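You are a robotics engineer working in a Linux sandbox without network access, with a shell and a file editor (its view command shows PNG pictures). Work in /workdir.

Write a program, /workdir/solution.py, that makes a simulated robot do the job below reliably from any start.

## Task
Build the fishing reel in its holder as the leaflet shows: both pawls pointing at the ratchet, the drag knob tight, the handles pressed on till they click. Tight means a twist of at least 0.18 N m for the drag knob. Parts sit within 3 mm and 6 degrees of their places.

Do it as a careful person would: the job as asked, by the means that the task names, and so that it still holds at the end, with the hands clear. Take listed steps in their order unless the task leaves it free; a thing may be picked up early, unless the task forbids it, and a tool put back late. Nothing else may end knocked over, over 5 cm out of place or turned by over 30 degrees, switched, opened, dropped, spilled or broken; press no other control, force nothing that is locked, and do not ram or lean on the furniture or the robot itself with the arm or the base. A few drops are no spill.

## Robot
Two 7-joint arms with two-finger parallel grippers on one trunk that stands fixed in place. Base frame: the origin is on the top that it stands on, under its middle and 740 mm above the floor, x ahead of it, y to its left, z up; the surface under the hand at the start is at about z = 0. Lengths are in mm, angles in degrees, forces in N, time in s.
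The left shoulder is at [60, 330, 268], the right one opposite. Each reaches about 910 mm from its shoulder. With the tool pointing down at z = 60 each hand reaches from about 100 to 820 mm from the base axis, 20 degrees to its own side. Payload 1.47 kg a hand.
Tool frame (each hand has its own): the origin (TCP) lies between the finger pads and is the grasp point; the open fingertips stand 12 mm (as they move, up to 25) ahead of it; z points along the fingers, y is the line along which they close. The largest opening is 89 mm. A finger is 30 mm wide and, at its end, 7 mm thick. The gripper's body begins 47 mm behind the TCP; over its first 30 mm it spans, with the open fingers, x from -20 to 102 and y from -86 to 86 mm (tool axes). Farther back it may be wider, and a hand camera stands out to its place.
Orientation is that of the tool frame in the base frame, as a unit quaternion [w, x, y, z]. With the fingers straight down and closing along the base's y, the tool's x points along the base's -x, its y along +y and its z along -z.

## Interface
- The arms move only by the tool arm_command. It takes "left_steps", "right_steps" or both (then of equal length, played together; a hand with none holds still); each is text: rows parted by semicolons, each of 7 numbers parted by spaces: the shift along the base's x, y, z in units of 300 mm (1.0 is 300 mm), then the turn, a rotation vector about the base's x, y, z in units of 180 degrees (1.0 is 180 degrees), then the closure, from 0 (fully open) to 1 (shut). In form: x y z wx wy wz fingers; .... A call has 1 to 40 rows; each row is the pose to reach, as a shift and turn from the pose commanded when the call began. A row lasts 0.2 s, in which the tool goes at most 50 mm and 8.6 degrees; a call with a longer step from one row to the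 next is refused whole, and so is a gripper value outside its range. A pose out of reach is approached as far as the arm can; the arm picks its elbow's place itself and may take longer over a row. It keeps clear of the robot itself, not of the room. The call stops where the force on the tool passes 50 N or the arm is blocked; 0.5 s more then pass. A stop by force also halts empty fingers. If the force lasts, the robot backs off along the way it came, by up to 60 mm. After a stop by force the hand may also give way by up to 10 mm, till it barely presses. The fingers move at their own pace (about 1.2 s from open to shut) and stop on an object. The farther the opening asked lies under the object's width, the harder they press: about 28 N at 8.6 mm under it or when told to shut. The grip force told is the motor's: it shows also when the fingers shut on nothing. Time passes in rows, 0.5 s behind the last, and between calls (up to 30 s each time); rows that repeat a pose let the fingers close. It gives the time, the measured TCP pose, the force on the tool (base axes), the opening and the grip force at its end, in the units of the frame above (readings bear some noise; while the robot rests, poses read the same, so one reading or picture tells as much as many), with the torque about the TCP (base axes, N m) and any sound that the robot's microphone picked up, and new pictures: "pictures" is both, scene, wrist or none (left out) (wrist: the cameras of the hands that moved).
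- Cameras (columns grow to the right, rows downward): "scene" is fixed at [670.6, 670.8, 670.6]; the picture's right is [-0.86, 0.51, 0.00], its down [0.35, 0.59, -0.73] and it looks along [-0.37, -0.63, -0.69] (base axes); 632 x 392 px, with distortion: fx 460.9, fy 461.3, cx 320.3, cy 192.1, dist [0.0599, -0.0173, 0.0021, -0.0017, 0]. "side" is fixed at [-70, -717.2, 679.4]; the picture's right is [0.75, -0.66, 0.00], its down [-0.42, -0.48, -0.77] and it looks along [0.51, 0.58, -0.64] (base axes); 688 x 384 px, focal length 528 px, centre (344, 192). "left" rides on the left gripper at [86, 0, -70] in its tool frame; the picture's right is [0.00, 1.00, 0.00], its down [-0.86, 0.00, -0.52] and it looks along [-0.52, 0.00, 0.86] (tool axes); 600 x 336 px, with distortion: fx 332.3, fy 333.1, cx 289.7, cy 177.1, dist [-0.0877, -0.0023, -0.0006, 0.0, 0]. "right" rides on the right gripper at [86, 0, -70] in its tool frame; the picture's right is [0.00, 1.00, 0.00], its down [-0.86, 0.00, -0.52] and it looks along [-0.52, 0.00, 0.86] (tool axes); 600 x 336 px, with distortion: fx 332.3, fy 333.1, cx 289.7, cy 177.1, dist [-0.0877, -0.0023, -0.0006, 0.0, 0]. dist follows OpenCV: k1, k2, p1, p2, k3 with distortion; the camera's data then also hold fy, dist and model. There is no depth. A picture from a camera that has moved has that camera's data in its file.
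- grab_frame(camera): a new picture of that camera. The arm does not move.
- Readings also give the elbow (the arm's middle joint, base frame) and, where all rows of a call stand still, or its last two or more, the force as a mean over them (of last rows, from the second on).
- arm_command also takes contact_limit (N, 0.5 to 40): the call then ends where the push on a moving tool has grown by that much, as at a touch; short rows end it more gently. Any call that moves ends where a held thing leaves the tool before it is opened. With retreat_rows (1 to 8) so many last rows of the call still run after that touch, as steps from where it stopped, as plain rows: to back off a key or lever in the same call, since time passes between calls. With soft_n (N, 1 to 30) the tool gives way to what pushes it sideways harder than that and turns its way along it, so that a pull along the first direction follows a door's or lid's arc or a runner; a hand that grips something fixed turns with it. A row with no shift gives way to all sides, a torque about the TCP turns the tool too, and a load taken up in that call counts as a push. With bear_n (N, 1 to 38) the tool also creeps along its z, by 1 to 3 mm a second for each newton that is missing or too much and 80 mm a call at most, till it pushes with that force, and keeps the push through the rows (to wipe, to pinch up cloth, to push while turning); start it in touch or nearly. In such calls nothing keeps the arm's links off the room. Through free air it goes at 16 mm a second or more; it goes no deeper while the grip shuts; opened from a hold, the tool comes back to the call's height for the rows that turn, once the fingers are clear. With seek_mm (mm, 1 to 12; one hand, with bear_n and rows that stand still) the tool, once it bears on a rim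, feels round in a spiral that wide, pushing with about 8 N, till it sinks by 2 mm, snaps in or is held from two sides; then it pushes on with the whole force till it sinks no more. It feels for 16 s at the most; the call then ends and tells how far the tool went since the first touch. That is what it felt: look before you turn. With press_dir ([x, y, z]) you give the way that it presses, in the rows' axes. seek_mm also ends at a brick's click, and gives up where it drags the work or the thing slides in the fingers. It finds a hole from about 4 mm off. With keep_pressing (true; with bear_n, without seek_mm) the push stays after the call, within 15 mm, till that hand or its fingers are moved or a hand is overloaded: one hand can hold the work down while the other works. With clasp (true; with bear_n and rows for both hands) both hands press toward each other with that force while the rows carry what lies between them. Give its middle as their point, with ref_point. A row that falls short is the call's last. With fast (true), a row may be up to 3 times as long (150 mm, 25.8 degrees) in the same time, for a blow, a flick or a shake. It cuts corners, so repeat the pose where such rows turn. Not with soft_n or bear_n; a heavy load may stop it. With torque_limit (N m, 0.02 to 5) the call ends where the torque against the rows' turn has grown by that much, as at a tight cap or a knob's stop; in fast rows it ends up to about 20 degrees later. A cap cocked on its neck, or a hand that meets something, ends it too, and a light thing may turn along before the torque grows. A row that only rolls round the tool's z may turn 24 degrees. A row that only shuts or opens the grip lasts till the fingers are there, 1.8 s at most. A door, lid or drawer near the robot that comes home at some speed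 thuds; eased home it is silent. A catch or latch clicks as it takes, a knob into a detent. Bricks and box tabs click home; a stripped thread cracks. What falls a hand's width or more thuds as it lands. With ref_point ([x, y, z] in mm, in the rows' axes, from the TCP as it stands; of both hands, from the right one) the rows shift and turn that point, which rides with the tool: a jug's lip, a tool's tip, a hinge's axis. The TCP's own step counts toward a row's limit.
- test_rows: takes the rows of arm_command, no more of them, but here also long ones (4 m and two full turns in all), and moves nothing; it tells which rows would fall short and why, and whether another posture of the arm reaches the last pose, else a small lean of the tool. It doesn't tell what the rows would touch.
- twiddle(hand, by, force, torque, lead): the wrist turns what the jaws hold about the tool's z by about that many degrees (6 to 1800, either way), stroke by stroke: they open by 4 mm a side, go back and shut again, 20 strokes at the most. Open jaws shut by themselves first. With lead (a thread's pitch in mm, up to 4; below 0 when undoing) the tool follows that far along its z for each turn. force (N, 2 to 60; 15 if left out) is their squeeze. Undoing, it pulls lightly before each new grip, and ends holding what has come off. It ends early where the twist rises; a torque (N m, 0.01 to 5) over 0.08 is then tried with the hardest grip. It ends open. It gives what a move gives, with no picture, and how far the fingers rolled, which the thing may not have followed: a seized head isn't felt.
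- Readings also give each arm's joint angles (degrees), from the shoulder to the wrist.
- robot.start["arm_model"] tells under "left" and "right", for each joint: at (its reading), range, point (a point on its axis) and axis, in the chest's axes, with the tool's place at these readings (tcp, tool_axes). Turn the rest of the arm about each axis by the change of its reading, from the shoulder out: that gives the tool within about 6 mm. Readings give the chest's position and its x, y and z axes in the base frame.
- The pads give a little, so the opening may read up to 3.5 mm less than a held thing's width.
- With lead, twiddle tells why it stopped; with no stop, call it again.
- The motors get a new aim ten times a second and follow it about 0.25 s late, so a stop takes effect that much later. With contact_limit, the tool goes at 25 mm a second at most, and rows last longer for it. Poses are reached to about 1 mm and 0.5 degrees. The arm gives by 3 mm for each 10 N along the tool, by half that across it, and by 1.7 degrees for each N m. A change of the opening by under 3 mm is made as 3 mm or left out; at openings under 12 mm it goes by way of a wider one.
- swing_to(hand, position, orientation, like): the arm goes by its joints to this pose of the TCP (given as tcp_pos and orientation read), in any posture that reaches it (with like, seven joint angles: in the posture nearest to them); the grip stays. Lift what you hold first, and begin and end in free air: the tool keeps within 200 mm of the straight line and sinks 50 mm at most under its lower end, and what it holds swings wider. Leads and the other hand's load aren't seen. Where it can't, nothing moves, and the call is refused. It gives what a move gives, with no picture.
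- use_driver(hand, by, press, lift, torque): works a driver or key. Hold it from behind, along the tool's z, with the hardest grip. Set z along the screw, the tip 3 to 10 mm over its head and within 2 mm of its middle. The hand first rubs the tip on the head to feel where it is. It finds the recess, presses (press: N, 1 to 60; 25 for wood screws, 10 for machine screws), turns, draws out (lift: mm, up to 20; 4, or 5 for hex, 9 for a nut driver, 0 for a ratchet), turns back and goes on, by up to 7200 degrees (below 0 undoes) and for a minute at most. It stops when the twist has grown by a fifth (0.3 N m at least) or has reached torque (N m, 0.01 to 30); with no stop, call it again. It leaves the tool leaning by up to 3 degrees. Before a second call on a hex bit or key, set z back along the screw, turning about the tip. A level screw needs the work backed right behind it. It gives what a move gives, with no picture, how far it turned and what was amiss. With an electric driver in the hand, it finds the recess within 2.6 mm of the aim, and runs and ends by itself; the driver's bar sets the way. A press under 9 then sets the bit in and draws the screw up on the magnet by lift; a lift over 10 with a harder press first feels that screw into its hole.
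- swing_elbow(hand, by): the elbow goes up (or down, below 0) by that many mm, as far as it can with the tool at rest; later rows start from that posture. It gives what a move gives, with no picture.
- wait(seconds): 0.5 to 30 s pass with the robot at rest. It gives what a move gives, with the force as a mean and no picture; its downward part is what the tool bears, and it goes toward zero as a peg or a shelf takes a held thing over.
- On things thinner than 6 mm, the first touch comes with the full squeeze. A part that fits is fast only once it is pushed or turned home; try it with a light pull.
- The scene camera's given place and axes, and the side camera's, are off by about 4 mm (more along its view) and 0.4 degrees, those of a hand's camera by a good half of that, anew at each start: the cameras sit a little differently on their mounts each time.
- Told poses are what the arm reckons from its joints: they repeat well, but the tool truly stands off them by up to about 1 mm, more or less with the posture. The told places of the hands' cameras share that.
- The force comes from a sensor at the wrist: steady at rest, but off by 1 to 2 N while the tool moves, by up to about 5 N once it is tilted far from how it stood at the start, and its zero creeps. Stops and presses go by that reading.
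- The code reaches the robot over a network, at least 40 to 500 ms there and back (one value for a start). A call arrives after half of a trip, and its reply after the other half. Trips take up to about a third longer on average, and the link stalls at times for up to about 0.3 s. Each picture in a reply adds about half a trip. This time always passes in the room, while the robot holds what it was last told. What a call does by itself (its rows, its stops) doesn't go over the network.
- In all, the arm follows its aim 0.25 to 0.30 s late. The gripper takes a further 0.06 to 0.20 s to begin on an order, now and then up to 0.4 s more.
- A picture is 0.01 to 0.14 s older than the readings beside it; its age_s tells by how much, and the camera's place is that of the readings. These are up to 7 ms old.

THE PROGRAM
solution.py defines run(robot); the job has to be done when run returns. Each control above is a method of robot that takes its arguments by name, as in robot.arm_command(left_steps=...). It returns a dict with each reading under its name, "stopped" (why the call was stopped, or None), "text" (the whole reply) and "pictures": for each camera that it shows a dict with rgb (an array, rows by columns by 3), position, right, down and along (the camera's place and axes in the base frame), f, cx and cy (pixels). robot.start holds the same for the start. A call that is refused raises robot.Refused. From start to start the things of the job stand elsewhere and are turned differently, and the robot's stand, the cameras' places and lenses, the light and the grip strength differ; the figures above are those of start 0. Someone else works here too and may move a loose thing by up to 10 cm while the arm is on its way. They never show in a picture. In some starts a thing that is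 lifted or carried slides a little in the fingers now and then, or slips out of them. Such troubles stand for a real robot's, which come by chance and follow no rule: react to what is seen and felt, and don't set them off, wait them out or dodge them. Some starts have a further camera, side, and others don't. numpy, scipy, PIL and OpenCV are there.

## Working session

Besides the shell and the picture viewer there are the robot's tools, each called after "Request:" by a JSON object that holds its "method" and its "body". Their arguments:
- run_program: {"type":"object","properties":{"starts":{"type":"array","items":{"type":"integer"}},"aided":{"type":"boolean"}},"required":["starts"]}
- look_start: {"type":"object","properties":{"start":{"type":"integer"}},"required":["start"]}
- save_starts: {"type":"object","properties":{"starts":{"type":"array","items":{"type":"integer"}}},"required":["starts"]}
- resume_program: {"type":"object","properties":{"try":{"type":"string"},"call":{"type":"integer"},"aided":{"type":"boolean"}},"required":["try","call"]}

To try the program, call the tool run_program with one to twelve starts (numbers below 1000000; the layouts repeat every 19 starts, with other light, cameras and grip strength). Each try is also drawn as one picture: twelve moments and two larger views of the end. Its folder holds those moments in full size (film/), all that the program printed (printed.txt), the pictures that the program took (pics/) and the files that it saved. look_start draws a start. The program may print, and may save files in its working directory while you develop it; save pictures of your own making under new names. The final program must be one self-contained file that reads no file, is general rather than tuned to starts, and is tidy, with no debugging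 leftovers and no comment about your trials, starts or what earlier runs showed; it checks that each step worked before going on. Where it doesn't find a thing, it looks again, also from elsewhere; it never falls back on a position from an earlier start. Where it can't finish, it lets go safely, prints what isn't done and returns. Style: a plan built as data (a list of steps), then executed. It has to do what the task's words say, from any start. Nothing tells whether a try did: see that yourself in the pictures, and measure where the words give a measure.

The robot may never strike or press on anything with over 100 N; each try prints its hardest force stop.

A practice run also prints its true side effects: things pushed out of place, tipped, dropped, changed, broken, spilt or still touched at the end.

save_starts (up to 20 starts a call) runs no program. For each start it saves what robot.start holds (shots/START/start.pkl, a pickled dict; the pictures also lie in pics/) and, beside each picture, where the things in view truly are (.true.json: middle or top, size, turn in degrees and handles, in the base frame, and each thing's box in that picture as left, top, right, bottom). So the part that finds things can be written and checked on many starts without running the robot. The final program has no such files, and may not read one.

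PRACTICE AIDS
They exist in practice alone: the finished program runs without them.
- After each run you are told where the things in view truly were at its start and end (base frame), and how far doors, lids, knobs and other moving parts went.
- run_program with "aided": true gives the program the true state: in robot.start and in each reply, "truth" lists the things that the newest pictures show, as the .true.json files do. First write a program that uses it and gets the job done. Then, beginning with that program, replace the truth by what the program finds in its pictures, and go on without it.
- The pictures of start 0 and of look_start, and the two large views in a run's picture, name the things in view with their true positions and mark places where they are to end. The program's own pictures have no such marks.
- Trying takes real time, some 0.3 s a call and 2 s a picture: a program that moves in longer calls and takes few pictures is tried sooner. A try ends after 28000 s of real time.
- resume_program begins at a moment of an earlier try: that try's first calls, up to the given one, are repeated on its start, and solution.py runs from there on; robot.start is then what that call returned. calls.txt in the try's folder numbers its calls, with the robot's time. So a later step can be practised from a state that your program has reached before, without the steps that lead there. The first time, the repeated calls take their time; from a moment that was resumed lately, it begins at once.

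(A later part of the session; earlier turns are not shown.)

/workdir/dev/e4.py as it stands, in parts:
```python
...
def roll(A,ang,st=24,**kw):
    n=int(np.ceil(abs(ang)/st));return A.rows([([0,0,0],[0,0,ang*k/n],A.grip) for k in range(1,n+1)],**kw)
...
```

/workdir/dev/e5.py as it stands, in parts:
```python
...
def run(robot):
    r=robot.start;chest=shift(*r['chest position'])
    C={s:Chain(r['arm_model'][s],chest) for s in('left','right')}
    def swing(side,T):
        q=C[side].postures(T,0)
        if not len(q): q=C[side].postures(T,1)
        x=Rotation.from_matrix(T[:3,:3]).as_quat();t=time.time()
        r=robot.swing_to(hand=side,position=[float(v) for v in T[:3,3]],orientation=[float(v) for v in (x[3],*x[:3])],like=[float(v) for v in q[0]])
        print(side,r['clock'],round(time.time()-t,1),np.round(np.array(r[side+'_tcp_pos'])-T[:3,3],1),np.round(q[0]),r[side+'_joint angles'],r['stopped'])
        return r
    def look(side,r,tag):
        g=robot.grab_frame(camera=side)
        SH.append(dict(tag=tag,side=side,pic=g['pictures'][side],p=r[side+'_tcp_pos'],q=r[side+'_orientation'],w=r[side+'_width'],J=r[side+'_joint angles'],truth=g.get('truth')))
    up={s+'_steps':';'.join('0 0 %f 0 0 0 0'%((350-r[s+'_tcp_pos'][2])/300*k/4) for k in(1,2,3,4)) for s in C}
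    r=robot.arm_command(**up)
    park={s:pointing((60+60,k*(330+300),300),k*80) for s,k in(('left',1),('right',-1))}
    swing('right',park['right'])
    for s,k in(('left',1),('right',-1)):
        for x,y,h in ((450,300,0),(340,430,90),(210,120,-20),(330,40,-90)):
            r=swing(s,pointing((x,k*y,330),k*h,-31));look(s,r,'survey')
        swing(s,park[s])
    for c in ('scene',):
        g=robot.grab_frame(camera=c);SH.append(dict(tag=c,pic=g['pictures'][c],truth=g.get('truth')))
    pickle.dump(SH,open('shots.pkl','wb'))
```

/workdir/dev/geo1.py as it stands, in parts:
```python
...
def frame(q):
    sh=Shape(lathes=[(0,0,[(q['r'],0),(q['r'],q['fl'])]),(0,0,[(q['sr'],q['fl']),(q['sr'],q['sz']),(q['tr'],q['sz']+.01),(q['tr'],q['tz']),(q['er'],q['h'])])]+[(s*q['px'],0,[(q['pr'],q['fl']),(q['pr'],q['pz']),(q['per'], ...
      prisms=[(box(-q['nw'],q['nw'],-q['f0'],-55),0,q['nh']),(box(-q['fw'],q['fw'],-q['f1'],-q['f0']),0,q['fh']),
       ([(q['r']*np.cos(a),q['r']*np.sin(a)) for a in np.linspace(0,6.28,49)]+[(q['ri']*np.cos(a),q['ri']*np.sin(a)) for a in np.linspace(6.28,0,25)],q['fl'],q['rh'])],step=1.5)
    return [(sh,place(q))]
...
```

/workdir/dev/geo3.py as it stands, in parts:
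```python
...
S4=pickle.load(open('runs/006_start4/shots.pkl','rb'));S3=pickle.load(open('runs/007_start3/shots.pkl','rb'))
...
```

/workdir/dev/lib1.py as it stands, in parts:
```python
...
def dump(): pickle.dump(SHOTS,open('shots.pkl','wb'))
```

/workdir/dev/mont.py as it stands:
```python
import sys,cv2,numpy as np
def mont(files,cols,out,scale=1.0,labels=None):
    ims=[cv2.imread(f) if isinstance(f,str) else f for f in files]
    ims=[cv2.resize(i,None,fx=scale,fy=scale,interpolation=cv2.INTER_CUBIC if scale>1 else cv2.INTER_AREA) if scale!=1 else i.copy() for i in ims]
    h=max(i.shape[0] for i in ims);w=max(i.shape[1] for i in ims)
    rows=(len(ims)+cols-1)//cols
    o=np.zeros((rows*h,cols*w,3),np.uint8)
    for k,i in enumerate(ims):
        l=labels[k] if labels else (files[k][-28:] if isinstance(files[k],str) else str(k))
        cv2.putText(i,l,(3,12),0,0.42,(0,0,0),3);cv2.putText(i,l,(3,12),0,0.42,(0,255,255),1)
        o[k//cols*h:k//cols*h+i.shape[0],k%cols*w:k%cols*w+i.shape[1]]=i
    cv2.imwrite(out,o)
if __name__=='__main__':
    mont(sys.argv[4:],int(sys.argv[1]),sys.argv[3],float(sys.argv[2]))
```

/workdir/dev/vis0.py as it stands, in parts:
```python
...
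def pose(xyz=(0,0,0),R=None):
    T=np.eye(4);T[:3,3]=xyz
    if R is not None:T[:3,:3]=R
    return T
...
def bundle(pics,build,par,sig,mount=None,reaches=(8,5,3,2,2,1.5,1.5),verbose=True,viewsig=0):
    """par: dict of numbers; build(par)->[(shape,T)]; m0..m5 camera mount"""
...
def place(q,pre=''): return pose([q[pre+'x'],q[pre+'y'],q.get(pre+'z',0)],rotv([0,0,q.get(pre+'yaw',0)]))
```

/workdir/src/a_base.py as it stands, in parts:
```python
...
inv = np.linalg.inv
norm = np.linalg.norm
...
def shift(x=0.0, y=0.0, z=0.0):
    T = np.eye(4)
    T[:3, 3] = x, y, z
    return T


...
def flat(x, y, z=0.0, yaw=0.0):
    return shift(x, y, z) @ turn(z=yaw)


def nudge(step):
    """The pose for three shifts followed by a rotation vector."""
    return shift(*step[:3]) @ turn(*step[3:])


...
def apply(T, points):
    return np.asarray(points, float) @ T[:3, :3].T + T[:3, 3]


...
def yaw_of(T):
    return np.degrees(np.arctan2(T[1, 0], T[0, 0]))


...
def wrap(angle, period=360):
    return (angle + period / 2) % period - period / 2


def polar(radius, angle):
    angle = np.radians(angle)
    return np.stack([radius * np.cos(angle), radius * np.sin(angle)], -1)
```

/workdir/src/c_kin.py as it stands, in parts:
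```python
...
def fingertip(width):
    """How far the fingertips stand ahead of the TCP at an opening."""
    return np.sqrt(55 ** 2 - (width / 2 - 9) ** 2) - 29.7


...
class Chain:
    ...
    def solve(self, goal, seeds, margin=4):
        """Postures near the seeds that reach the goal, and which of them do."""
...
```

View /workdir/dev/a.png

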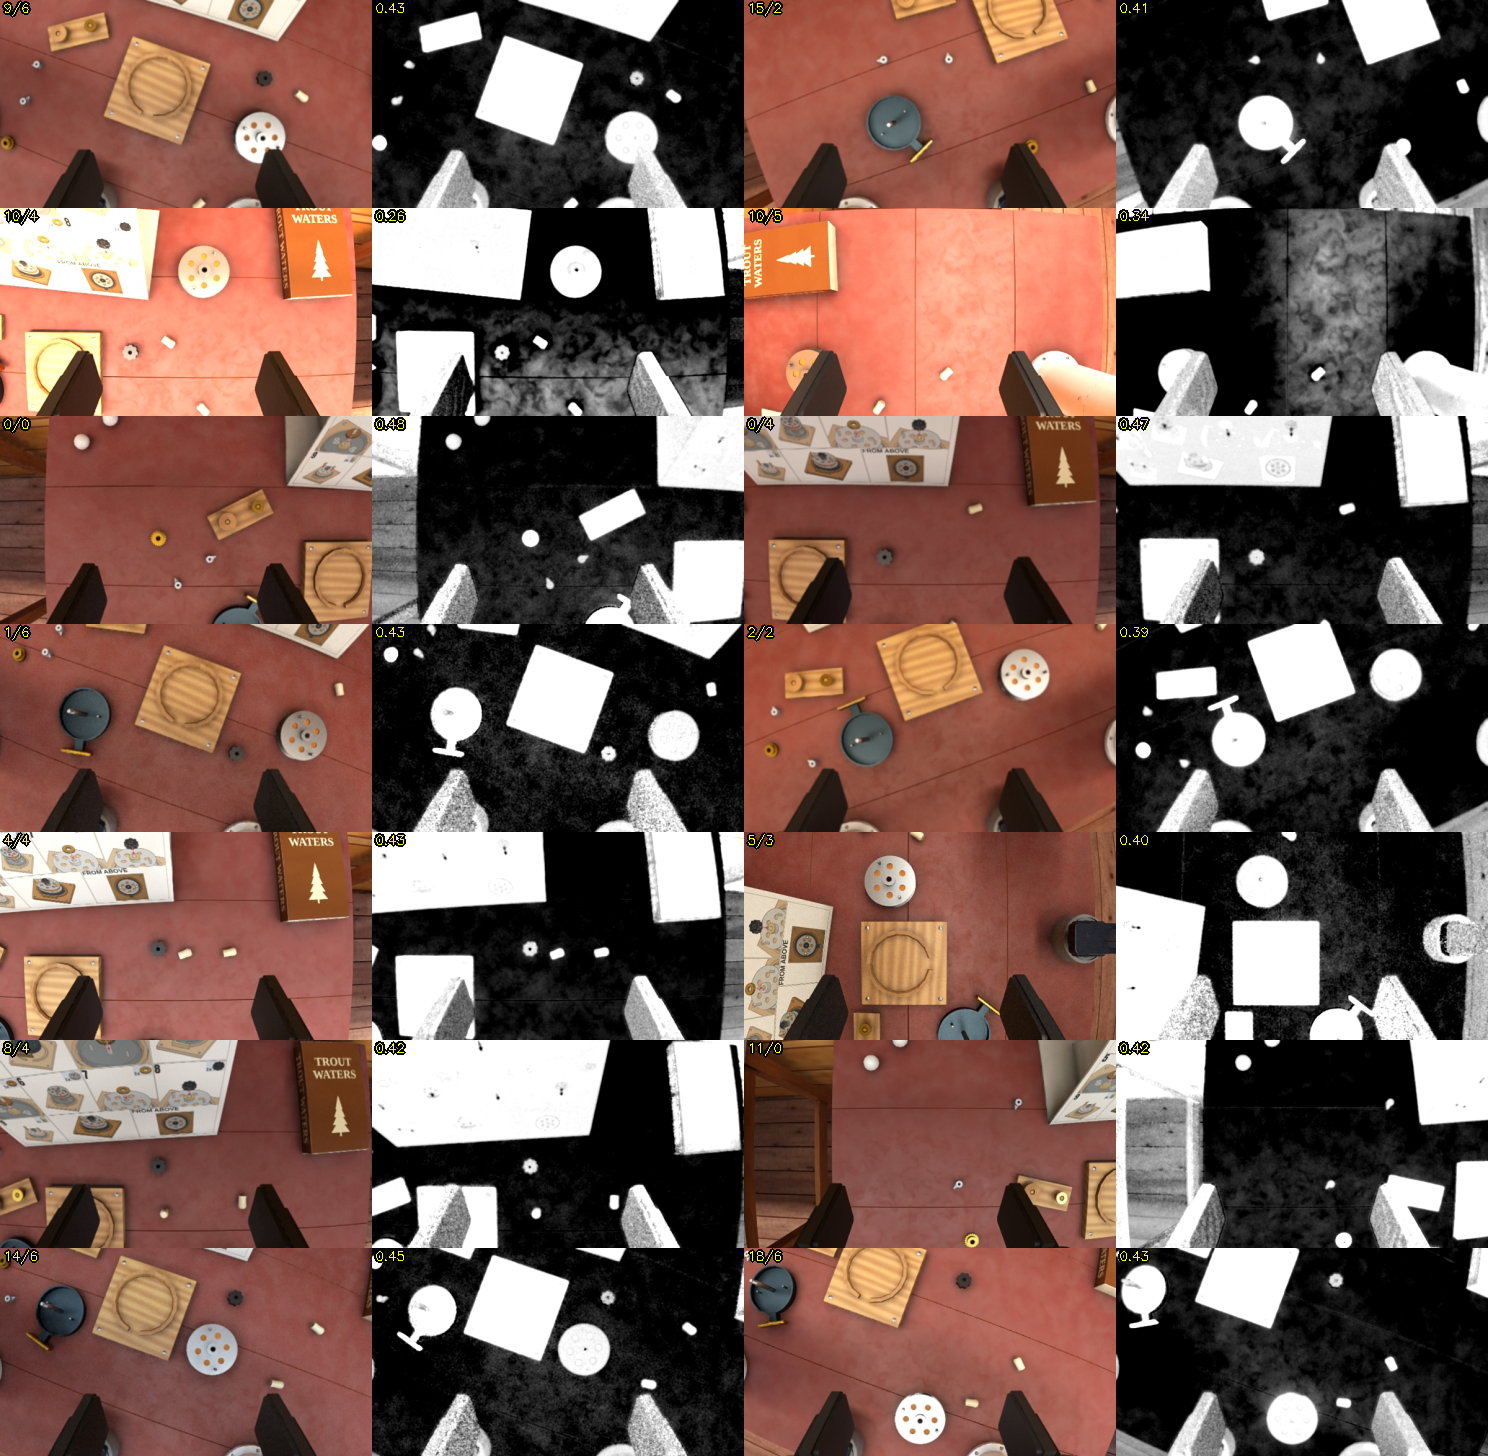

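```bash
cd /workdir && cat > src/b_shapes.py <<'EOF'
# ---------------------------------------------------------------- shapes

def circle(x, y, radius, z):
    """Points along a level circle and the tangents there."""
    count = int(np.clip(4 * radius, 12, 96))
    angles = (np.arange(count) + 0.5) * 360 / count
    return (np.c_[polar(radius, angles) + (x, y), np.full(count, z)],
            np.c_[polar(1, angles + 90), np.zeros(count)])


def segment(start, end):
    """Points along a straight edge and the tangents there."""
    span = np.subtract(end, start)
    count = int(np.clip(norm(span) / 1.5, 1, 24))
    steps = (np.arange(count)[:, None] + 0.5) / count
    return start + steps * span, np.tile(span / norm(span), (count, 1))


def rectangle(x0, x1, y0, y1):
    return [(x0, y0), (x1, y0), (x1, y1), (x0, y1)]


class Turned:
    """A solid of revolution about an upright axis; its profile is (radius, height) from the bottom up."""

    def __init__(self, profile, at=(0, 0), bore=0.0, smooth=()):
        self.radii, self.heights = np.array(profile, float).T
        self.at, self.bore = np.array(at, float), bore
        self.low, self.high = self.heights[0], self.heights[-1]
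        self.rings = [circle(*at, *point) for i, point in enumerate(profile) if i not in smooth]
        if bore:
            self.rings += [circle(*at, bore, self.low), circle(*at, bore, self.high)]

    def edges(self, eye):
        """The rims, and the flanks as they stand out for an eye at that place."""
        edges = list(self.rings)
        away = eye[:2] - self.at
        toward = np.degrees(np.arctan2(away[1], away[0]))
        for r0, r1, z0, z1 in zip(self.radii, self.radii[1:], self.heights, self.heights[1:]):
            if z1 - z0 >= 2:
                cosine = (r0 + (r1 - r0) / (z1 - z0) * (eye[2] - z0)) / max(norm(away), 1e-6)
                if abs(cosine) < 1:
                    for angle in toward + np.array([-1, 1]) * np.degrees(np.arccos(cosine)):
                        edges.append(segment(np.r_[self.at + polar(r0, angle), z0],
                                             np.r_[self.at + polar(r1, angle), z1]))
        return edges

    def holds(self, points):
        """Which points lie inside, by a little."""
        out = np.hypot(points[:, 0] - self.at[0], points[:, 1] - self.at[1])
        z = points[:, 2]
        return ((z > self.low + 0.2) & (z < self.high - 0.2) & (out > (self.bore + 0.25 if self.bore else -1))
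                & (out < np.interp(z, self.heights, self.radii) - 0.25))

    def gap(self, points):
        out = norm(points[..., :2] - self.at, axis=-1) - self.radii.max()
        return box_gap(out, np.maximum(points[..., 2] - self.high, self.low - points[..., 2]))

    def slabs(self):
        """Clouds of points whose convex hulls make up the solid."""
        rings = [np.c_[self.at + polar(r, np.arange(0, 360, 15)), np.full(24, z)]
                 for r, z in zip(self.radii, self.heights)]
        return [np.vstack(pair) for pair in zip(rings, rings[1:])]


class Prism:
    """An upright prism over any outline."""

    def __init__(self, outline, low, high):
        self.outline, self.low, self.high = np.array(outline, float), low, high
        self.corner = self.outline.min(0)
        self.size = self.outline.max(0) - self.corner
        self.sides = list(zip(self.outline, np.roll(self.outline, -1, 0)))
        self.rims = [segment(np.r_[a, z], np.r_[b, z]) for a, b in self.sides for z in (low, high)]
        plan = np.zeros((np.ceil(self.size * 8).astype(int) + 1)[::-1], np.uint8)
        cv2.fillPoly(plan, [np.round((self.outline - self.corner) * 8).astype(np.int32)], 1)
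        self.plan = cv2.erode(plan, np.ones((5, 5)), borderValue=0) > 0

    def edges(self, eye):
        return self.rims

    def holds(self, points):
        cells = (points[:, :2] - self.corner) * 8
        inside = ((points[:, 2] > self.low + 0.2) & (points[:, 2] < self.high - 0.2)
                  & (cells > 0).all(1) & (cells < self.size * 8).all(1))
        column, row = np.round(cells[inside]).astype(int).T
        inside[inside] = self.plan[row, column]
        return inside

    def gap(self, points):
        out = np.abs(points[..., :2] - self.corner - self.size / 2) - self.size / 2
        return box_gap(box_gap(out[..., 0], out[..., 1]),
                       np.maximum(points[..., 2] - self.high, self.low - points[..., 2]))

    def slabs(self):
        return [np.array([(*point, z) for point in self.outline for z in (self.low, self.high)])]


def box_gap(a, b):
    return np.hypot(np.maximum(a, 0), np.maximum(b, 0)) + np.minimum(np.maximum(a, b), 0)


class Shape:
    """Solids, and circles (x, y, radius, z) that are marked on them."""

    def __init__(self, *solids, marks=()):
        self.solids = solids
        self.marks = [circle(*mark) for mark in marks]
        self.slabs = [slab for solid in solids for slab in solid.slabs()]
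        self.cloud = np.vstack(self.slabs)
        self.height = self.cloud[:, 2].max()
        self.radius = norm(self.cloud[:, :2], axis=1).max()
        self.middle = np.array([0, 0, self.height / 2])

    def edges(self, eye):
        edges = self.marks + [edge for solid in self.solids for edge in solid.edges(eye)]
        return np.vstack([edge[0] for edge in edges]), np.vstack([edge[1] for edge in edges])

    def holds(self, points):
        inside = (points[:, 2] < self.height) & (np.abs(points[:, :2]).max(1) < self.radius) & (points[:, 2] > 0)
        near = points[inside]
        inside[inside] = np.any([solid.holds(near) for solid in self.solids], 0)
        return inside

    def gap(self, points):
        return np.min([solid.gap(points) for solid in self.solids], 0)


def star(radii, lobes):
    return polar(np.tile(radii, lobes), np.linspace(0, 360, lobes * len(radii), endpoint=False))


HOLDER_TOP = 16
RING = np.linspace(-169, 169, 17)
HOLDER = Shape(Prism(rectangle(-94, 79, -84, 84), 0, HOLDER_TOP),
               Prism(np.vstack([polar(66.4, RING), polar(59.3, RING[::-1])]), HOLDER_TOP, 25),
               marks=[(x, y, 4.3, 18) for x in (-81.6, 66.6) for y in (-71.6, 71.6)])
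BOARD = Shape(Prism(rectangle(-65, 65, -28, 28), 0, 10),
              *[Turned([(3.5, 10), (3.5, 24)], (x, 0)) for x in (-35, 35)])
FRAME = Shape(Turned([(55, 0), (55, 16)], bore=52), Turned([(52, 0), (52, 4)]),
              Turned([(5, 4), (5, 61.5), (4.1, 62.5), (4.1, 71), (3, 73)], smooth=(2, 3)),
              *[Turned([(2, 4), (2, 16.5), (1.5, 18)], (x, 0), smooth=(1,)) for x in (-32.5, 32.5)],
              Prism(rectangle(-8, 8, -75, -55), 4, 14.5), Prism(rectangle(-32, 32, -83, -75), 6, 25))
RATCHET = Shape(Turned([(14.6, 0), (14.6, 6.5)], bore=5.3), Turned([(11, 6.5), (11, 13)], bore=5.3))
PAWL = Shape(Turned([(7, 0), (7, 12)], bore=2.75), Prism([(5, -4.8), (15, -0.9), (15, 0.9), (5, 4.8)], 0, 6))
CORK = Shape(Turned([(18, 0), (18, 5)], bore=5.4))
BRASS = Shape(Turned([(13, 0), (13, 4)], bore=5.4))
SPOOL = Shape(Turned([(51, 0), (51, 3)]), Turned([(36, 3), (36, 22)]), Turned([(51, 22), (51, 25)]),
              Turned([(12, 25), (12, 35)], bore=5.4),
              *[Turned([(2.9, 25), (2.9, 35), (1.9, 37)], (x, 0), smooth=(1,)) for x in (-40, 40)],
              marks=[(*polar(29, angle), 6.3, 25) for angle in range(30, 360, 60)])
KNOB = Shape(Turned([(11, 0), (11, 4)], bore=4.2), Prism(star([13.4, 15.3, 16.1, 15.3], 8), 4, 16),
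             marks=[(0, 0, 4.2, 16)])
HANDLE = Shape(Turned([(7.4, 0), (7.5, 14), (8.5, 22), (6, 26)], smooth=(1,)), marks=[(0, 0, 3, 0)])


EOF
cat > src/d_vision.py <<'EOF'
# ---------------------------------------------------------------- pictures

SIGHT_LINE = np.r_[np.arange(0.8, 20, 0.8), np.arange(20, 130, 2.0)]


@dataclass(eq=False)
class Thing:
    """A shape at a pose."""
    shape: Shape
    pose: np.ndarray
    name: str = ""

    @property
    def middle(self):
        return apply(self.pose, self.shape.middle)


class View:
    """A picture from a hand's camera, with the camera's place and lens."""

    def __init__(self, picture, tool, width, mount):
        self.image = picture["rgb"].astype(np.float32)
        self.tool = tool
        self.told = shift(*picture["position"])
        self.told[:3, :3] = Rotation.from_matrix(np.c_[picture["right"], picture["down"], picture["along"]]).as_matrix()
        self.pose = self.told @ mount
        self.focal = np.array([picture["f"], picture.get("fy", picture["f"])])
        self.centre = np.array([picture["cx"], picture["cy"]])
        self.dist = np.array(picture.get("dist", np.zeros(5)), float)
        self.free = np.pad(np.ones(np.subtract(self.image.shape[:2], 6), np.uint8), 3)
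        for cloud in finger_clouds(width):
            self.hide(apply(tool, cloud))
        self.foreign = self.unlike_table()

    @property
    def eye(self):
        return self.pose[:3, 3]

    def project(self, points):
        local = (points - self.eye) @ self.pose[:3, :3]
        x, y = np.moveaxis(local[..., :2] / np.maximum(local[..., 2:], 1.0), -1, 0)
        k1, k2, p1, p2, k3 = self.dist
        r2 = np.minimum(x * x + y * y, 2.0)
        gain = 1 + r2 * (k1 + r2 * (k2 + r2 * k3))
        bent = [x * gain + 2 * p1 * x * y + p2 * (r2 + 2 * x * x), y * gain + 2 * p2 * x * y + p1 * (r2 + 2 * y * y)]
        return np.stack(bent, -1) * self.focal + self.centre

    def on_level(self, pixel, z):
        """The point at height z that shows at a pixel."""
        lens = np.array([[self.focal[0], 0, self.centre[0]], [0, self.focal[1], self.centre[1]], [0, 0, 1]])
        ray = self.pose[:3, :3] @ np.r_[cv2.undistortPoints(np.array([[pixel]], float), lens, self.dist).ravel(), 1]
        return self.eye + ray * (z - self.eye[2]) / ray[2]

    def sample(self, layer, pixels):
        """A layer's values at a two-dimensional array of pixels; zero outside the picture."""
        return cv2.remap(layer, pixels.astype(np.float32), None, cv2.INTER_LINEAR)

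    def paint(self, layer, cloud, value):
        hull = cv2.convexHull(np.clip(self.project(cloud) * 16, -6e4, 6e4).astype(np.int32))
        cv2.fillConvexPoly(layer, hull, value, shift=4)

    def hide(self, cloud):
        """Leaves out what lies behind the convex hull of some points."""
        self.paint(self.free, cloud, 0)

    def silhouette(self, thing):
        layer = np.zeros_like(self.free)
        for slab in thing.shape.slabs:
            self.paint(layer, apply(thing.pose, slab), 1)
        return layer

    def unlike_table(self):
        """0 where the table shows and 1 elsewhere: in any light, only the table has R B well over G G."""
        red, green, blue = np.moveaxis(np.log(cv2.GaussianBlur(self.image, (0, 0), 0.7) + 6), -1, 0)
        tint = red + blue - 2 * green
        usual = max(np.percentile(tint[self.free > 0], 80), 0.25)
        nearby = cv2.morphologyEx(cv2.GaussianBlur(tint, (0, 0), 3), cv2.MORPH_CLOSE, np.ones((71, 71)))
        return np.clip((0.8 - tint / np.clip(nearby, 0.45 * usual, usual)) / 0.55, 0, 1)

    def edges(self, thing, others=()):
        """The points on a thing's edges that this view can see, and their tangents, in the thing's frame."""
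        points, tangents = thing.shape.edges(apply(inv(thing.pose), self.eye))
        in_room = apply(thing.pose, points)
        seen = self.sample(self.free, self.project(in_room)[None])[0] > 0
        rays = self.eye - in_room[seen]
        rays /= norm(rays, axis=1, keepdims=True)
        march = (in_room[seen, None] + rays[:, None] * SIGHT_LINE[:, None]).reshape(-1, 3)
        hidden = np.any([other.shape.holds(apply(inv(other.pose), march)) for other in (thing, *others)], 0)
        seen[seen] = ~hidden.reshape(-1, len(SIGHT_LINE)).any(1)
        return points[seen], tangents[seen]

    def across(self, points, tangents):
        """The pixels of edge points, with the directions along and across the edge."""
        pixels = self.project(points)
        along = self.project(points + 0.1 * tangents) - pixels
        along /= norm(along, axis=1, keepdims=True) + 1e-9
        return pixels, along, along[:, ::-1] * (-1, 1)

    def snap(self, points, tangents, reach):
        """The picture's nearest edge within reach of each point: pixel, normal and strength from 0 to 1."""
        pixels, along, normal = self.across(points, tangents)
        steps = np.arange(-reach - 2, reach + 2.01, 0.5)
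        line = pixels[:, None] + steps[:, None] * normal[:, None]
        profile = np.mean([self.sample(self.image, line + k * along[:, None]) for k in (-1, 0, 1)], 0)
        slope = 2 * norm(gaussian_filter1d(profile, 1.3, axis=1, order=1, mode="nearest"), axis=2)
        peak = (slope >= np.roll(slope, 1, 1)) & (slope > np.roll(slope, -1, 1)) & (np.abs(steps) <= reach)
        best = np.argmax(np.sqrt(slope * peak) * np.exp(-0.5 * (steps / (0.6 * reach)) ** 2), 1)
        best, rows = np.clip(best, 1, len(steps) - 2), np.arange(len(points))
        before, top, after = (slope[rows, best + k] for k in (-1, 0, 1))
        offset = steps[best] + 0.5 * np.clip(0.5 * (before - after) / np.minimum(before - 2 * top + after, -1e-6), -1, 1)
        contrast = top * peak[rows, best] / (profile.mean((1, 2)) + 30)
        return pixels + offset[:, None] * normal, normal, np.clip((contrast - 0.025) / 0.09, 0, 1)


def finger_clouds(width):
    """Corners of boxes round the fingers and their links, in the tool frame."""
    tip, half = fingertip(width), width / 2
    boxes = [(16.5, -0.6, 9, tip + 0.6, tip - 60), (16.5, 0, 15, tip - 10, tip - 60), (18, 0, 26, tip - 42, tip - 70)]
    return [np.array([(x, side * (half + y), z) for x in (-reach, reach) for y in ys for z in (z0, z1)])
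            for side in (-1, 1) for reach, *ys, z0, z1 in boxes]


def fit(views, loose, fixed=(), mount=None, reaches=(5, 3, 2, 1.5, 1.5)):
    """Moves things till their edges lie on those in the pictures.

    loose holds pairs of a thing and its leeway: the spread of three shifts and three turns about the thing's
    middle, along the base's axes or those of a pose that comes third. fixed things only hide others. With a
    mount, the camera's seat is fitted too and returned; otherwise the share of each thing's edges that is met.
    """
    things = [entry[0] for entry in loose]
    starts = [thing.pose for thing in things]
    pivots = [shift(*entry[0].middle) @ (shift(*-entry[2][:3, 3]) @ entry[2] if entry[2:] else np.eye(4))
              for entry in loose]
    leeway = np.concatenate([entry[1] for entry in loose] + [[] if mount is None else [3, 3, 3, 0.3, 0.3, 0.3]])
    active = np.flatnonzero(leeway)
    state = np.zeros(len(leeway))

    def arrange(values):
        for i, (thing, start, pivot) in enumerate(zip(things, starts, pivots)):
            thing.pose = pivot @ nudge(values[6 * i:6 * i + 6]) @ inv(pivot) @ start
        if mount is not None:
            for view in views:
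                view.pose = view.told @ mount @ nudge(values[-6:])

    def misses(values):
        arrange(values)
        return np.concatenate([np.sum((view.project(apply(thing.pose, points)) - pixels) * normals, 1)
                               for view, thing, points, pixels, normals, _ in matches])

    for reach in reaches:
        matches = []
        for view in views:
            for thing in things:
                points, tangents = view.edges(thing, [other for other in (*things, *fixed) if other is not thing])
                if len(points):
                    found = view.snap(apply(thing.pose, points), tangents @ thing.pose[:3, :3].T, reach)
                    matches.append((view, thing, points, *found))
        if not matches:
            return mount if mount is not None else [0.0] * len(things)
        strength = np.concatenate([match[5] for match in matches])
        miss = misses(state)
        J = np.array([(misses(state + 0.01 * np.eye(len(state))[i]) - miss) / 0.01 for i in active]).T
        step = np.zeros(len(active))
        for _ in range(8):
            weight = strength / (1 + ((miss + J @ step) / (0.25 * reach)) ** 2)
            prior = leeway[active] ** -2.0
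            step = np.linalg.solve(J.T @ (J * weight[:, None]) + np.diag(prior),
                                   -J.T @ (weight * miss) - prior * state[active])
        state[active] += step
        met = strength * np.exp(-0.5 * (misses(state) / 0.7) ** 2)
    if mount is not None:
        return mount @ nudge(state[-6:])
    owners = np.concatenate([np.full(len(match[2]), things.index(match[1])) for match in matches])
    return [met[owners == i].sum() / max(np.sum(owners == i), 20) for i in range(len(things))]


EOF
cat > dev/common.py <<'EOF'
import pickle,time,json,glob,sys
sys.path.insert(0,'dev')
from mont import mont
exec(''.join(open(f).read() for f in sorted(glob.glob('src/[a-e]_*.py'))))
np.set_printoptions(suppress=True,precision=2,linewidth=170)
def toolpose(s):
    q=s['q'];T=shift(*s['p']);T[:3,:3]=Rotation.from_quat([*q[1:],q[0]]).as_matrix();return T
def mkview(s,mount=np.eye(4)): return View(s['pic'],toolpose(s),s['w'],mount)
def draw(v,things,fixed=(),scale=4,pad=14,crop=True,mask=False):
    im=cv2.resize(v.image[...,::-1].astype(np.uint8),None,fx=scale,fy=scale,interpolation=cv2.INTER_CUBIC);U=[np.zeros((0,2))]
    for t in things:
        P,_=v.edges(t,[o for o in (*things,*fixed) if o is not t]);uv=v.project(apply(t.pose,P));U.append(uv)
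        for u in uv: cv2.circle(im,tuple(np.round((u+.5)*scale-.5).astype(int)),1 if scale>2 else 0,(0,255,0),-1)
    if mask:
        cs,_=cv2.findContours(cv2.resize(v.free,None,fx=scale,fy=scale),cv2.RETR_LIST,cv2.CHAIN_APPROX_SIMPLE);cv2.drawContours(im,cs,-1,(255,255,0),1)
    U=np.vstack(U)
    if not crop or not len(U): return im
    lo=np.maximum((U.min(0)-pad)*scale,0).astype(int);hi=((U.max(0)+pad)*scale).astype(int)
    return im[lo[1]:hi[1],lo[0]:hi[0]]
def load(run): return pickle.load(open(glob.glob(f'runs/{run}*/shots.pkl')[0],'rb'))
EOF
cat > dev/geo5.py <<'EOF'
exec(open('dev/geo3.py').read().split('M={}')[0])
M=pickle.load(open('dev/M.pkl','rb'));M2={}
for nm,pics,xy in (('4R',P(S4,'holder'),(374.5,-49.6)),('3R',P(S3,'holder'),(375.2,-49.6)),('3L',P(S3,'holderL'),(375.2,-49.6))):
    p=dict(par,x=xy[0],y=xy[1],h=16,z0=0,zr=25,sz=18)
    sig={k:3 for k in par};sig['h']=.01
    q,V,th=bundle(pics,holder,p,sig,reaches=(6,4,3,2,2,1.5,1.5));M2[nm]=[q['m%d'%i] for i in range(6)]
pickle.dump(M2,open('dev/M2.pkl','wb'))
EOF
python dev/geo5.py; cat > dev/t2.py <<'EOF'
exec(open('dev/common.py').read())
S=[s for s in load('007') if s['tag']=='fingers']+[s for s in load('008') if s['tag']=='held'][:4]
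M=pickle.load(open('dev/M2.pkl','rb'))
ims=[]
for i,s in enumerate(S):
    v=mkview(s,nudge(M['3R']) if i<5 else np.eye(4));v.image=255*(v.image/255)**.6;ims.append(draw(v,[],scale=1.5,crop=False,mask=True)[220:,180:720])
mont(ims,3,'dev/a.png')
EOF
python dev/t2.py
```

```text
n 5814 inl 0.78 med 0.254
  x 374.50(0.04), y -49.62(0.04), yaw 0.56(0.12), x0 -94.22(0.38), x1 79.27(0.32), w 84.27(0.34), h 16.00(0.01), z0 15.50(0.08), sr 4.29(0.06), sz 17.61(0.15), si 12.54(0.09), ri 59.73(0.24), ro 66.92(0.27), zr 24.24(0.09), g 169.02(0.11), m0 0.82(0.23), m1 1.47(0.17), m2 -0.69(0.93), m3 -0.01(0.04), m4 0.27(0.06), m5 -0.14(0.11)
n 3115 inl 0.78 med 0.226
  x 375.12(0.18), y -50.31(0.35), yaw -0.20(0.24), x0 -96.17(0.83), x1 80.92(0.70), w 85.94(0.74), h 16.00(0.01), z0 15.87(0.11), sr 4.28(0.09), sz 18.39(0.22), si 13.01(0.16), ri 60.85(0.53), ro 68.14(0.59), zr 24.96(0.13), g 168.98(0.15), m0 -1.03(0.51), m1 2.48(0.18), m2 -1.06(1.96), m3 -0.07(0.04), m4 0.02(0.13), m5 0.05(0.21)
n 2684 inl 0.76 med 0.191
  x 375.54(0.18), y -49.82(0.35), yaw -0.07(0.24), x0 -94.48(0.82), x1 79.38(0.70), w 84.53(0.74), h 16.00(0.01), z0 -1.30(1.03), sr 4.29(0.09), sz 18.03(0.19), si 12.71(0.15), ri 59.82(0.52), ro 67.00(0.58), zr 24.57(0.12), g 168.96(0.15), m0 2.42(0.52), m1 0.31(0.20), m2 1.42(1.96), m3 0.05(0.05), m4 0.21(0.13), m5 0.04(0.21)
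```

View /workdir/dev/a.png

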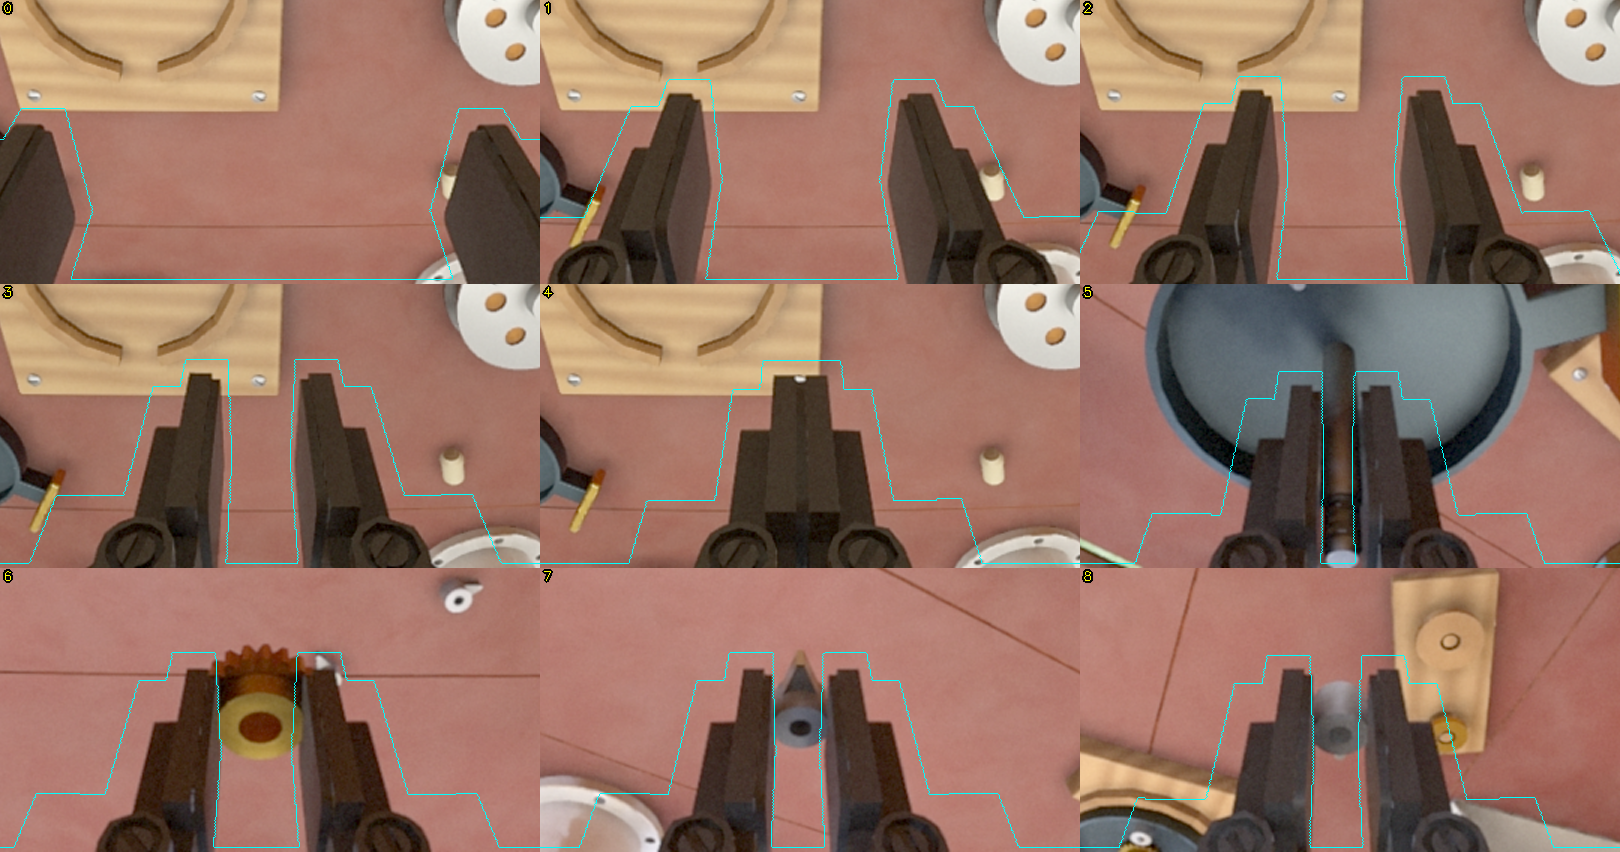

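```bash
cd /workdir && python - <<'EOF'
s=open('src/d_vision.py').read()
a=s.index('class View:');b=s.index('    def __init__(self, picture')
s=s[:a]+'''class Image:
    """What views and charts share: free marks the pixels that count, foreign those that are not table."""

    def paint(self, layer, cloud, value):
        hull = cv2.convexHull(np.clip(self.project(cloud) * 16, -6e4, 6e4).astype(np.int32))
        cv2.fillConvexPoly(layer, hull, value, shift=4)

    def hide(self, cloud):
        """Leaves out what lies behind the convex hull of some points."""
        self.paint(self.free, cloud, 0)

    def silhouette(self, thing, grown=0):
        layer = np.zeros_like(self.free)
        for slab in thing.shape.slabs:
            self.paint(layer, apply(thing.pose, slab), 1)
        return cv2.dilate(layer, disc(grown))

    def leave_out(self, things, grown=2):
        for thing in things:
            self.free[self.silhouette(thing, grown) > 0] = 0

    def match(self, thing, reach):
        """Slides a thing by up to reach pixels to where its silhouette stands out best; returns how well, up to 1."""
        inside = self.silhouette(thing)
        around = cv2.dilate(inside, disc(4)) - inside
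        if not inside.any():
            return 0.0
        x, y, w, h = cv2.boundingRect(around)
        stencil = (inside / inside.sum() - around / around.sum())[y:y + h, x:x + w].astype(np.float32)
        evidence = np.pad((self.foreign - 0.5) * self.free, reach)[y:y + h + 2 * reach, x:x + w + 2 * reach]
        _, score, _, best = cv2.minMaxLoc(cv2.matchTemplate(evidence.astype(np.float32), stencil, cv2.TM_CCORR))
        middle = thing.middle
        thing.pose = shift(*self.on_level(self.project(middle) + best - reach, middle[2]) - middle) @ thing.pose
        return score


def disc(radius):
    return cv2.getStructuringElement(cv2.MORPH_ELLIPSE, (2 * radius + 1, 2 * radius + 1))


class View(Image):
    """A picture from a hand's camera, with the camera's place and lens."""

'''+s[b:]
a=s.index('    def paint(self, layer, cloud, value):',s.index('class View'));b=s.index('    def unlike_table')
s=s[:a]+s[b:]
s=s.replace("boxes = [(16.5, -0.6, 9, tip + 0.6, tip - 60), (16.5, 0, 15, tip - 10, tip - 60), (18, 0, 26, tip - 42, tip - 70)]","boxes = [(16, -0.5, 8.5, tip + 0.3, tip - 60), (12, 0, 15, tip - 13, tip - 60), (16, 0, 25, tip - 44, tip - 70)]")
s=s.replace('''def finger_clouds(width):''','''class Chart(Image):
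    """The table from straight above, put together from views: a cell is foreign if none shows table there."""

    CELL = 2.5
    CORNER = np.array([-100.0, -640.0])

    def __init__(self, views):
        cells = np.stack(np.meshgrid(np.arange(360), np.arange(512)), -1)
        points = np.dstack([self.CORNER + self.CELL * cells, np.full(cells.shape[:2], 3.0)])
        self.foreign = np.ones(cells.shape[:2], np.float32)
        self.free = np.zeros(cells.shape[:2], np.uint8)
        for view in views:
            pixels = view.project(points)
            seen = view.sample(view.free * 255, pixels) == 255
            shown = view.sample(cv2.dilate(view.foreign, disc(1)), pixels)
            self.foreign[seen] = np.minimum(self.foreign, shown)[seen]
            self.free[seen] = 1

    def project(self, points):
        return (points[..., :2] - self.CORNER) / self.CELL

    def on_level(self, cell, z):
        return np.r_[self.CORNER + self.CELL * np.asarray(cell), z]

    def search(self, shape, yaws, near=(350, 0), reach=620):
        """The best place for a large shape that stands upright, and how well it matches there."""
        tries = [Thing(shape, flat(*near, 0, yaw)) for yaw in yaws]
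        scores = [self.match(thing, int(reach / self.CELL)) for thing in tries]
        return tries[np.argmax(scores)], max(scores)

    def specks(self):
        """The middles of patches as small as a small part."""
        _, _, stats, middles = cv2.connectedComponentsWithStats(((self.foreign > 0.5) & (self.free > 0)).astype(np.uint8))
        return [self.on_level(middle, 0) for (*_, w, h, area), middle in zip(stats[1:], middles[1:])
                if area * self.CELL ** 2 > 70 and max(w, h) * self.CELL < 70]


def finger_clouds(width):''')
open('src/d_vision.py','w').write(s)
s=open('src/b_shapes.py').read()
s=s.replace('''        out = norm(points[..., :2] - self.at, axis=-1) - self.radii.max()
''','''        out = norm(points[..., :2] - self.at, axis=-1)
        out = np.maximum(out - self.radii.max(), self.bore - out)
''')
s=s.replace('BOARD = ','LEAFLET = Shape(Prism(rectangle(-96.5, 96.5, -210, 210), 0, 1))\nBOARD = ')
open('src/b_shapes.py','w').write(s)
EOF
cat > dev/t3.py <<'EOF'
exec(open('dev/common.py').read())
def cyl(x,y,r,z0,z1): return np.vstack([np.c_[polar(r,np.arange(0,360,20))+(x,y),np.full(18,z)] for z in(z0,z1)])
ims=[]
for k in (0,1,2,4,5,8,9,10,11,14,15,18):
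    S=pickle.load(open(f'runs/011_start{k}/shots.pkl','rb'));t0=time.time()
    V=[mkview(s) for s in S[:8]]
    for v in V:
        for x,y,r in ((60,330,68),(60,-330,68),(0,0,60)):
            v.hide(cyl(x,y,r,0,15));v.hide(cyl(x,y,r-12,0,330))
    c=Chart(V);im=np.dstack([c.foreign*200*c.free+40*(1-c.free)]*3).astype(np.uint8);im[...,2][c.free==0]=120
    T={}
    for s in S:
        for t in s['truth']: T[(t['name'],tuple(t['centre']))]=t
    out=[]
    for nm,sh,yaws,kw in (('leaf',LEAFLET,range(-24,25,2),dict(near=(620,0),reach=300)),('holder',HOLDER,range(-20,21,2),{}),('frame',FRAME,range(0,360,8),{}),('spool',SPOOL,[0],{}),('board',BOARD,range(0,180,4),{})):
        th,sc=c.search(sh,yaws,**kw);c.leave_out([th],3)
        cs,_=cv2.findContours(c.silhouette(th),0,1);cv2.drawContours(im,cs,-1,(0,255,0),1)
        tr=[t for t in T.values() if nm in t['name']];p=apply(th.pose,(0,-14 if nm=='frame' else 0,0))[:2]
        out.append('%s %.2f %s'%(nm,sc,(np.round(p-tr[0]['centre'][:2]),round(wrap(yaw_of(th.pose)-tr[0]['yaw'],90))) if tr else (p,round(yaw_of(th.pose)))))
    sp=c.specks()
    for p in sp: cv2.circle(im,tuple(c.project(p).astype(int)),10,(0,255,255),1)
    sm=[t for t in T.values() if t['name'].split()[-1] in('ratchet','pawl','knob','handle')]
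    print(k,' '.join(out).replace('array',''),len(sp),[round(min(norm(p[:2]-t['centre'][:2]) for p in sp)) for t in sm],round(time.time()-t0,1))
    ims.append(im[::-1])
mont(ims,6,'dev/a.png',0.75)
EOF
python dev/t3.py
```

```text
0 leaf 0.65 (([ 3., -2.]), -1) holder 0.92 (([375., -50.]), 0) frame 0.86 (([-1.,  6.]), -3) spool 0.78 (([ 0., -0.]), -44) board 0.88 (([0., 1.]), -1) 12 [0, 3, 3, 5, 3, 5] 0.7
1 leaf 0.68 (([2., 0.]), 0) holder 0.94 (([ 327.5, -100. ]), 0) frame 0.88 (([-1.,  3.]), -1) spool 0.85 (([ 1., -2.]), -37) board 0.86 (([ 4., -0.]), -1) 23 [2, 5, 5, 5, 2, 2] 0.6
2 leaf 0.62 (([2., 2.]), 1) holder 0.92 (([375.,  50.]), 0) frame 0.87 (([-1.,  2.]), 5) spool 0.85 (([ 0., -1.]), 15) board 0.82 (([2., 2.]), -1) 14 [2, 1, 0, 2, 1, 2] 0.6
4 leaf 0.61 (([-1.,  2.]), -1) holder 0.95 (([375., -50.]), 0) frame 0.88 (([-1.,  5.]), -1) spool 0.80 (([ 2., -2.]), 39) board 0.90 (([-2.,  2.]), 0) 13 [3, 2, 2, 6, 3, 4] 0.6
5 leaf 0.66 (([2., 2.]), 0) holder 0.97 (([377.5,  52.5]), 0) frame 0.90 (([-0.,  6.]), -2) spool 0.92 (([ 2., -2.]), -30) board 0.87 (([3., 4.]), -1) 19 [3, 2, 1, 3, 3, 3] 0.6
8 leaf 0.68 (([2., 4.]), 1) holder 0.97 (([325. , -97.5]), 0) frame 0.90 (([-0.,  6.]), -3) spool 0.59 (([ 3., -6.]), -33) board 0.92 (([0., 4.]), 2) 12 [4, 3, 2, 6, 5, 4] 0.6
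9 leaf 0.76 (([4., 2.]), -1) holder 0.91 (([272.5, -50. ]), 0) frame 0.83 (([5., 6.]), 0) spool 0.90 (([ 1., -2.]), 10) board 0.89 (([2., 1.]), 2) 11 [5, 8, 4, 6, 11, 1] 0.6
10 leaf 0.58 (([0., 0.]), 0) holder 0.96 (([377.5, -50. ]), 0) frame 0.86 (([2., 4.]), -2) spool 0.75 (([ 8., -3.]), 30) board 0.88 (([2., 2.]), -2) 15 [2, 2, 0, 4, 3, 3] 0.6
11 leaf 0.66 (([-3.,  0.]), 1) holder 0.97 (([ 375., -150.]), 0) frame 0.88 (([-4.,  4.]), 0) spool 0.73 (([-2., -3.]), 21) board 0.92 (([-0.,  2.]), -1) 14 [2, 3, 2, 3, 3, 1] 0.6
14 leaf 0.71 (([-0., -2.]), 1) holder 0.92 (([322.5,  -2.5]), 0) frame 0.89 (([-3.,  2.]), 0) spool 0.82 (([-2., -4.]), -27) board 0.86 (([ 0., -1.]), 0) 8 [2, 1, 3, 2, 3, 1] 0.6
15 leaf 0.63 (([ 0., -2.]), 0) holder 0.96 (([ 377.5, -152.5]), 0) frame 0.87 (([-2.,  2.]), 1) spool 0.63 (([-2.,  1.]), -41) board 0.89 (([2., 0.]), 2) 13 [2, 2, 3, 2, 3, 1] 0.6
18 leaf 0.58 (([-4., -0.]), 0) holder 0.96 (([375. ,  52.5]), 0) frame 0.86 (([1., 4.]), -1) spool 0.72 (([-5., -3.]), 13) board 0.84 (([-0.,  0.]), 0) 12 [2, 0, 1, 3, 1, 2] 0.6
```

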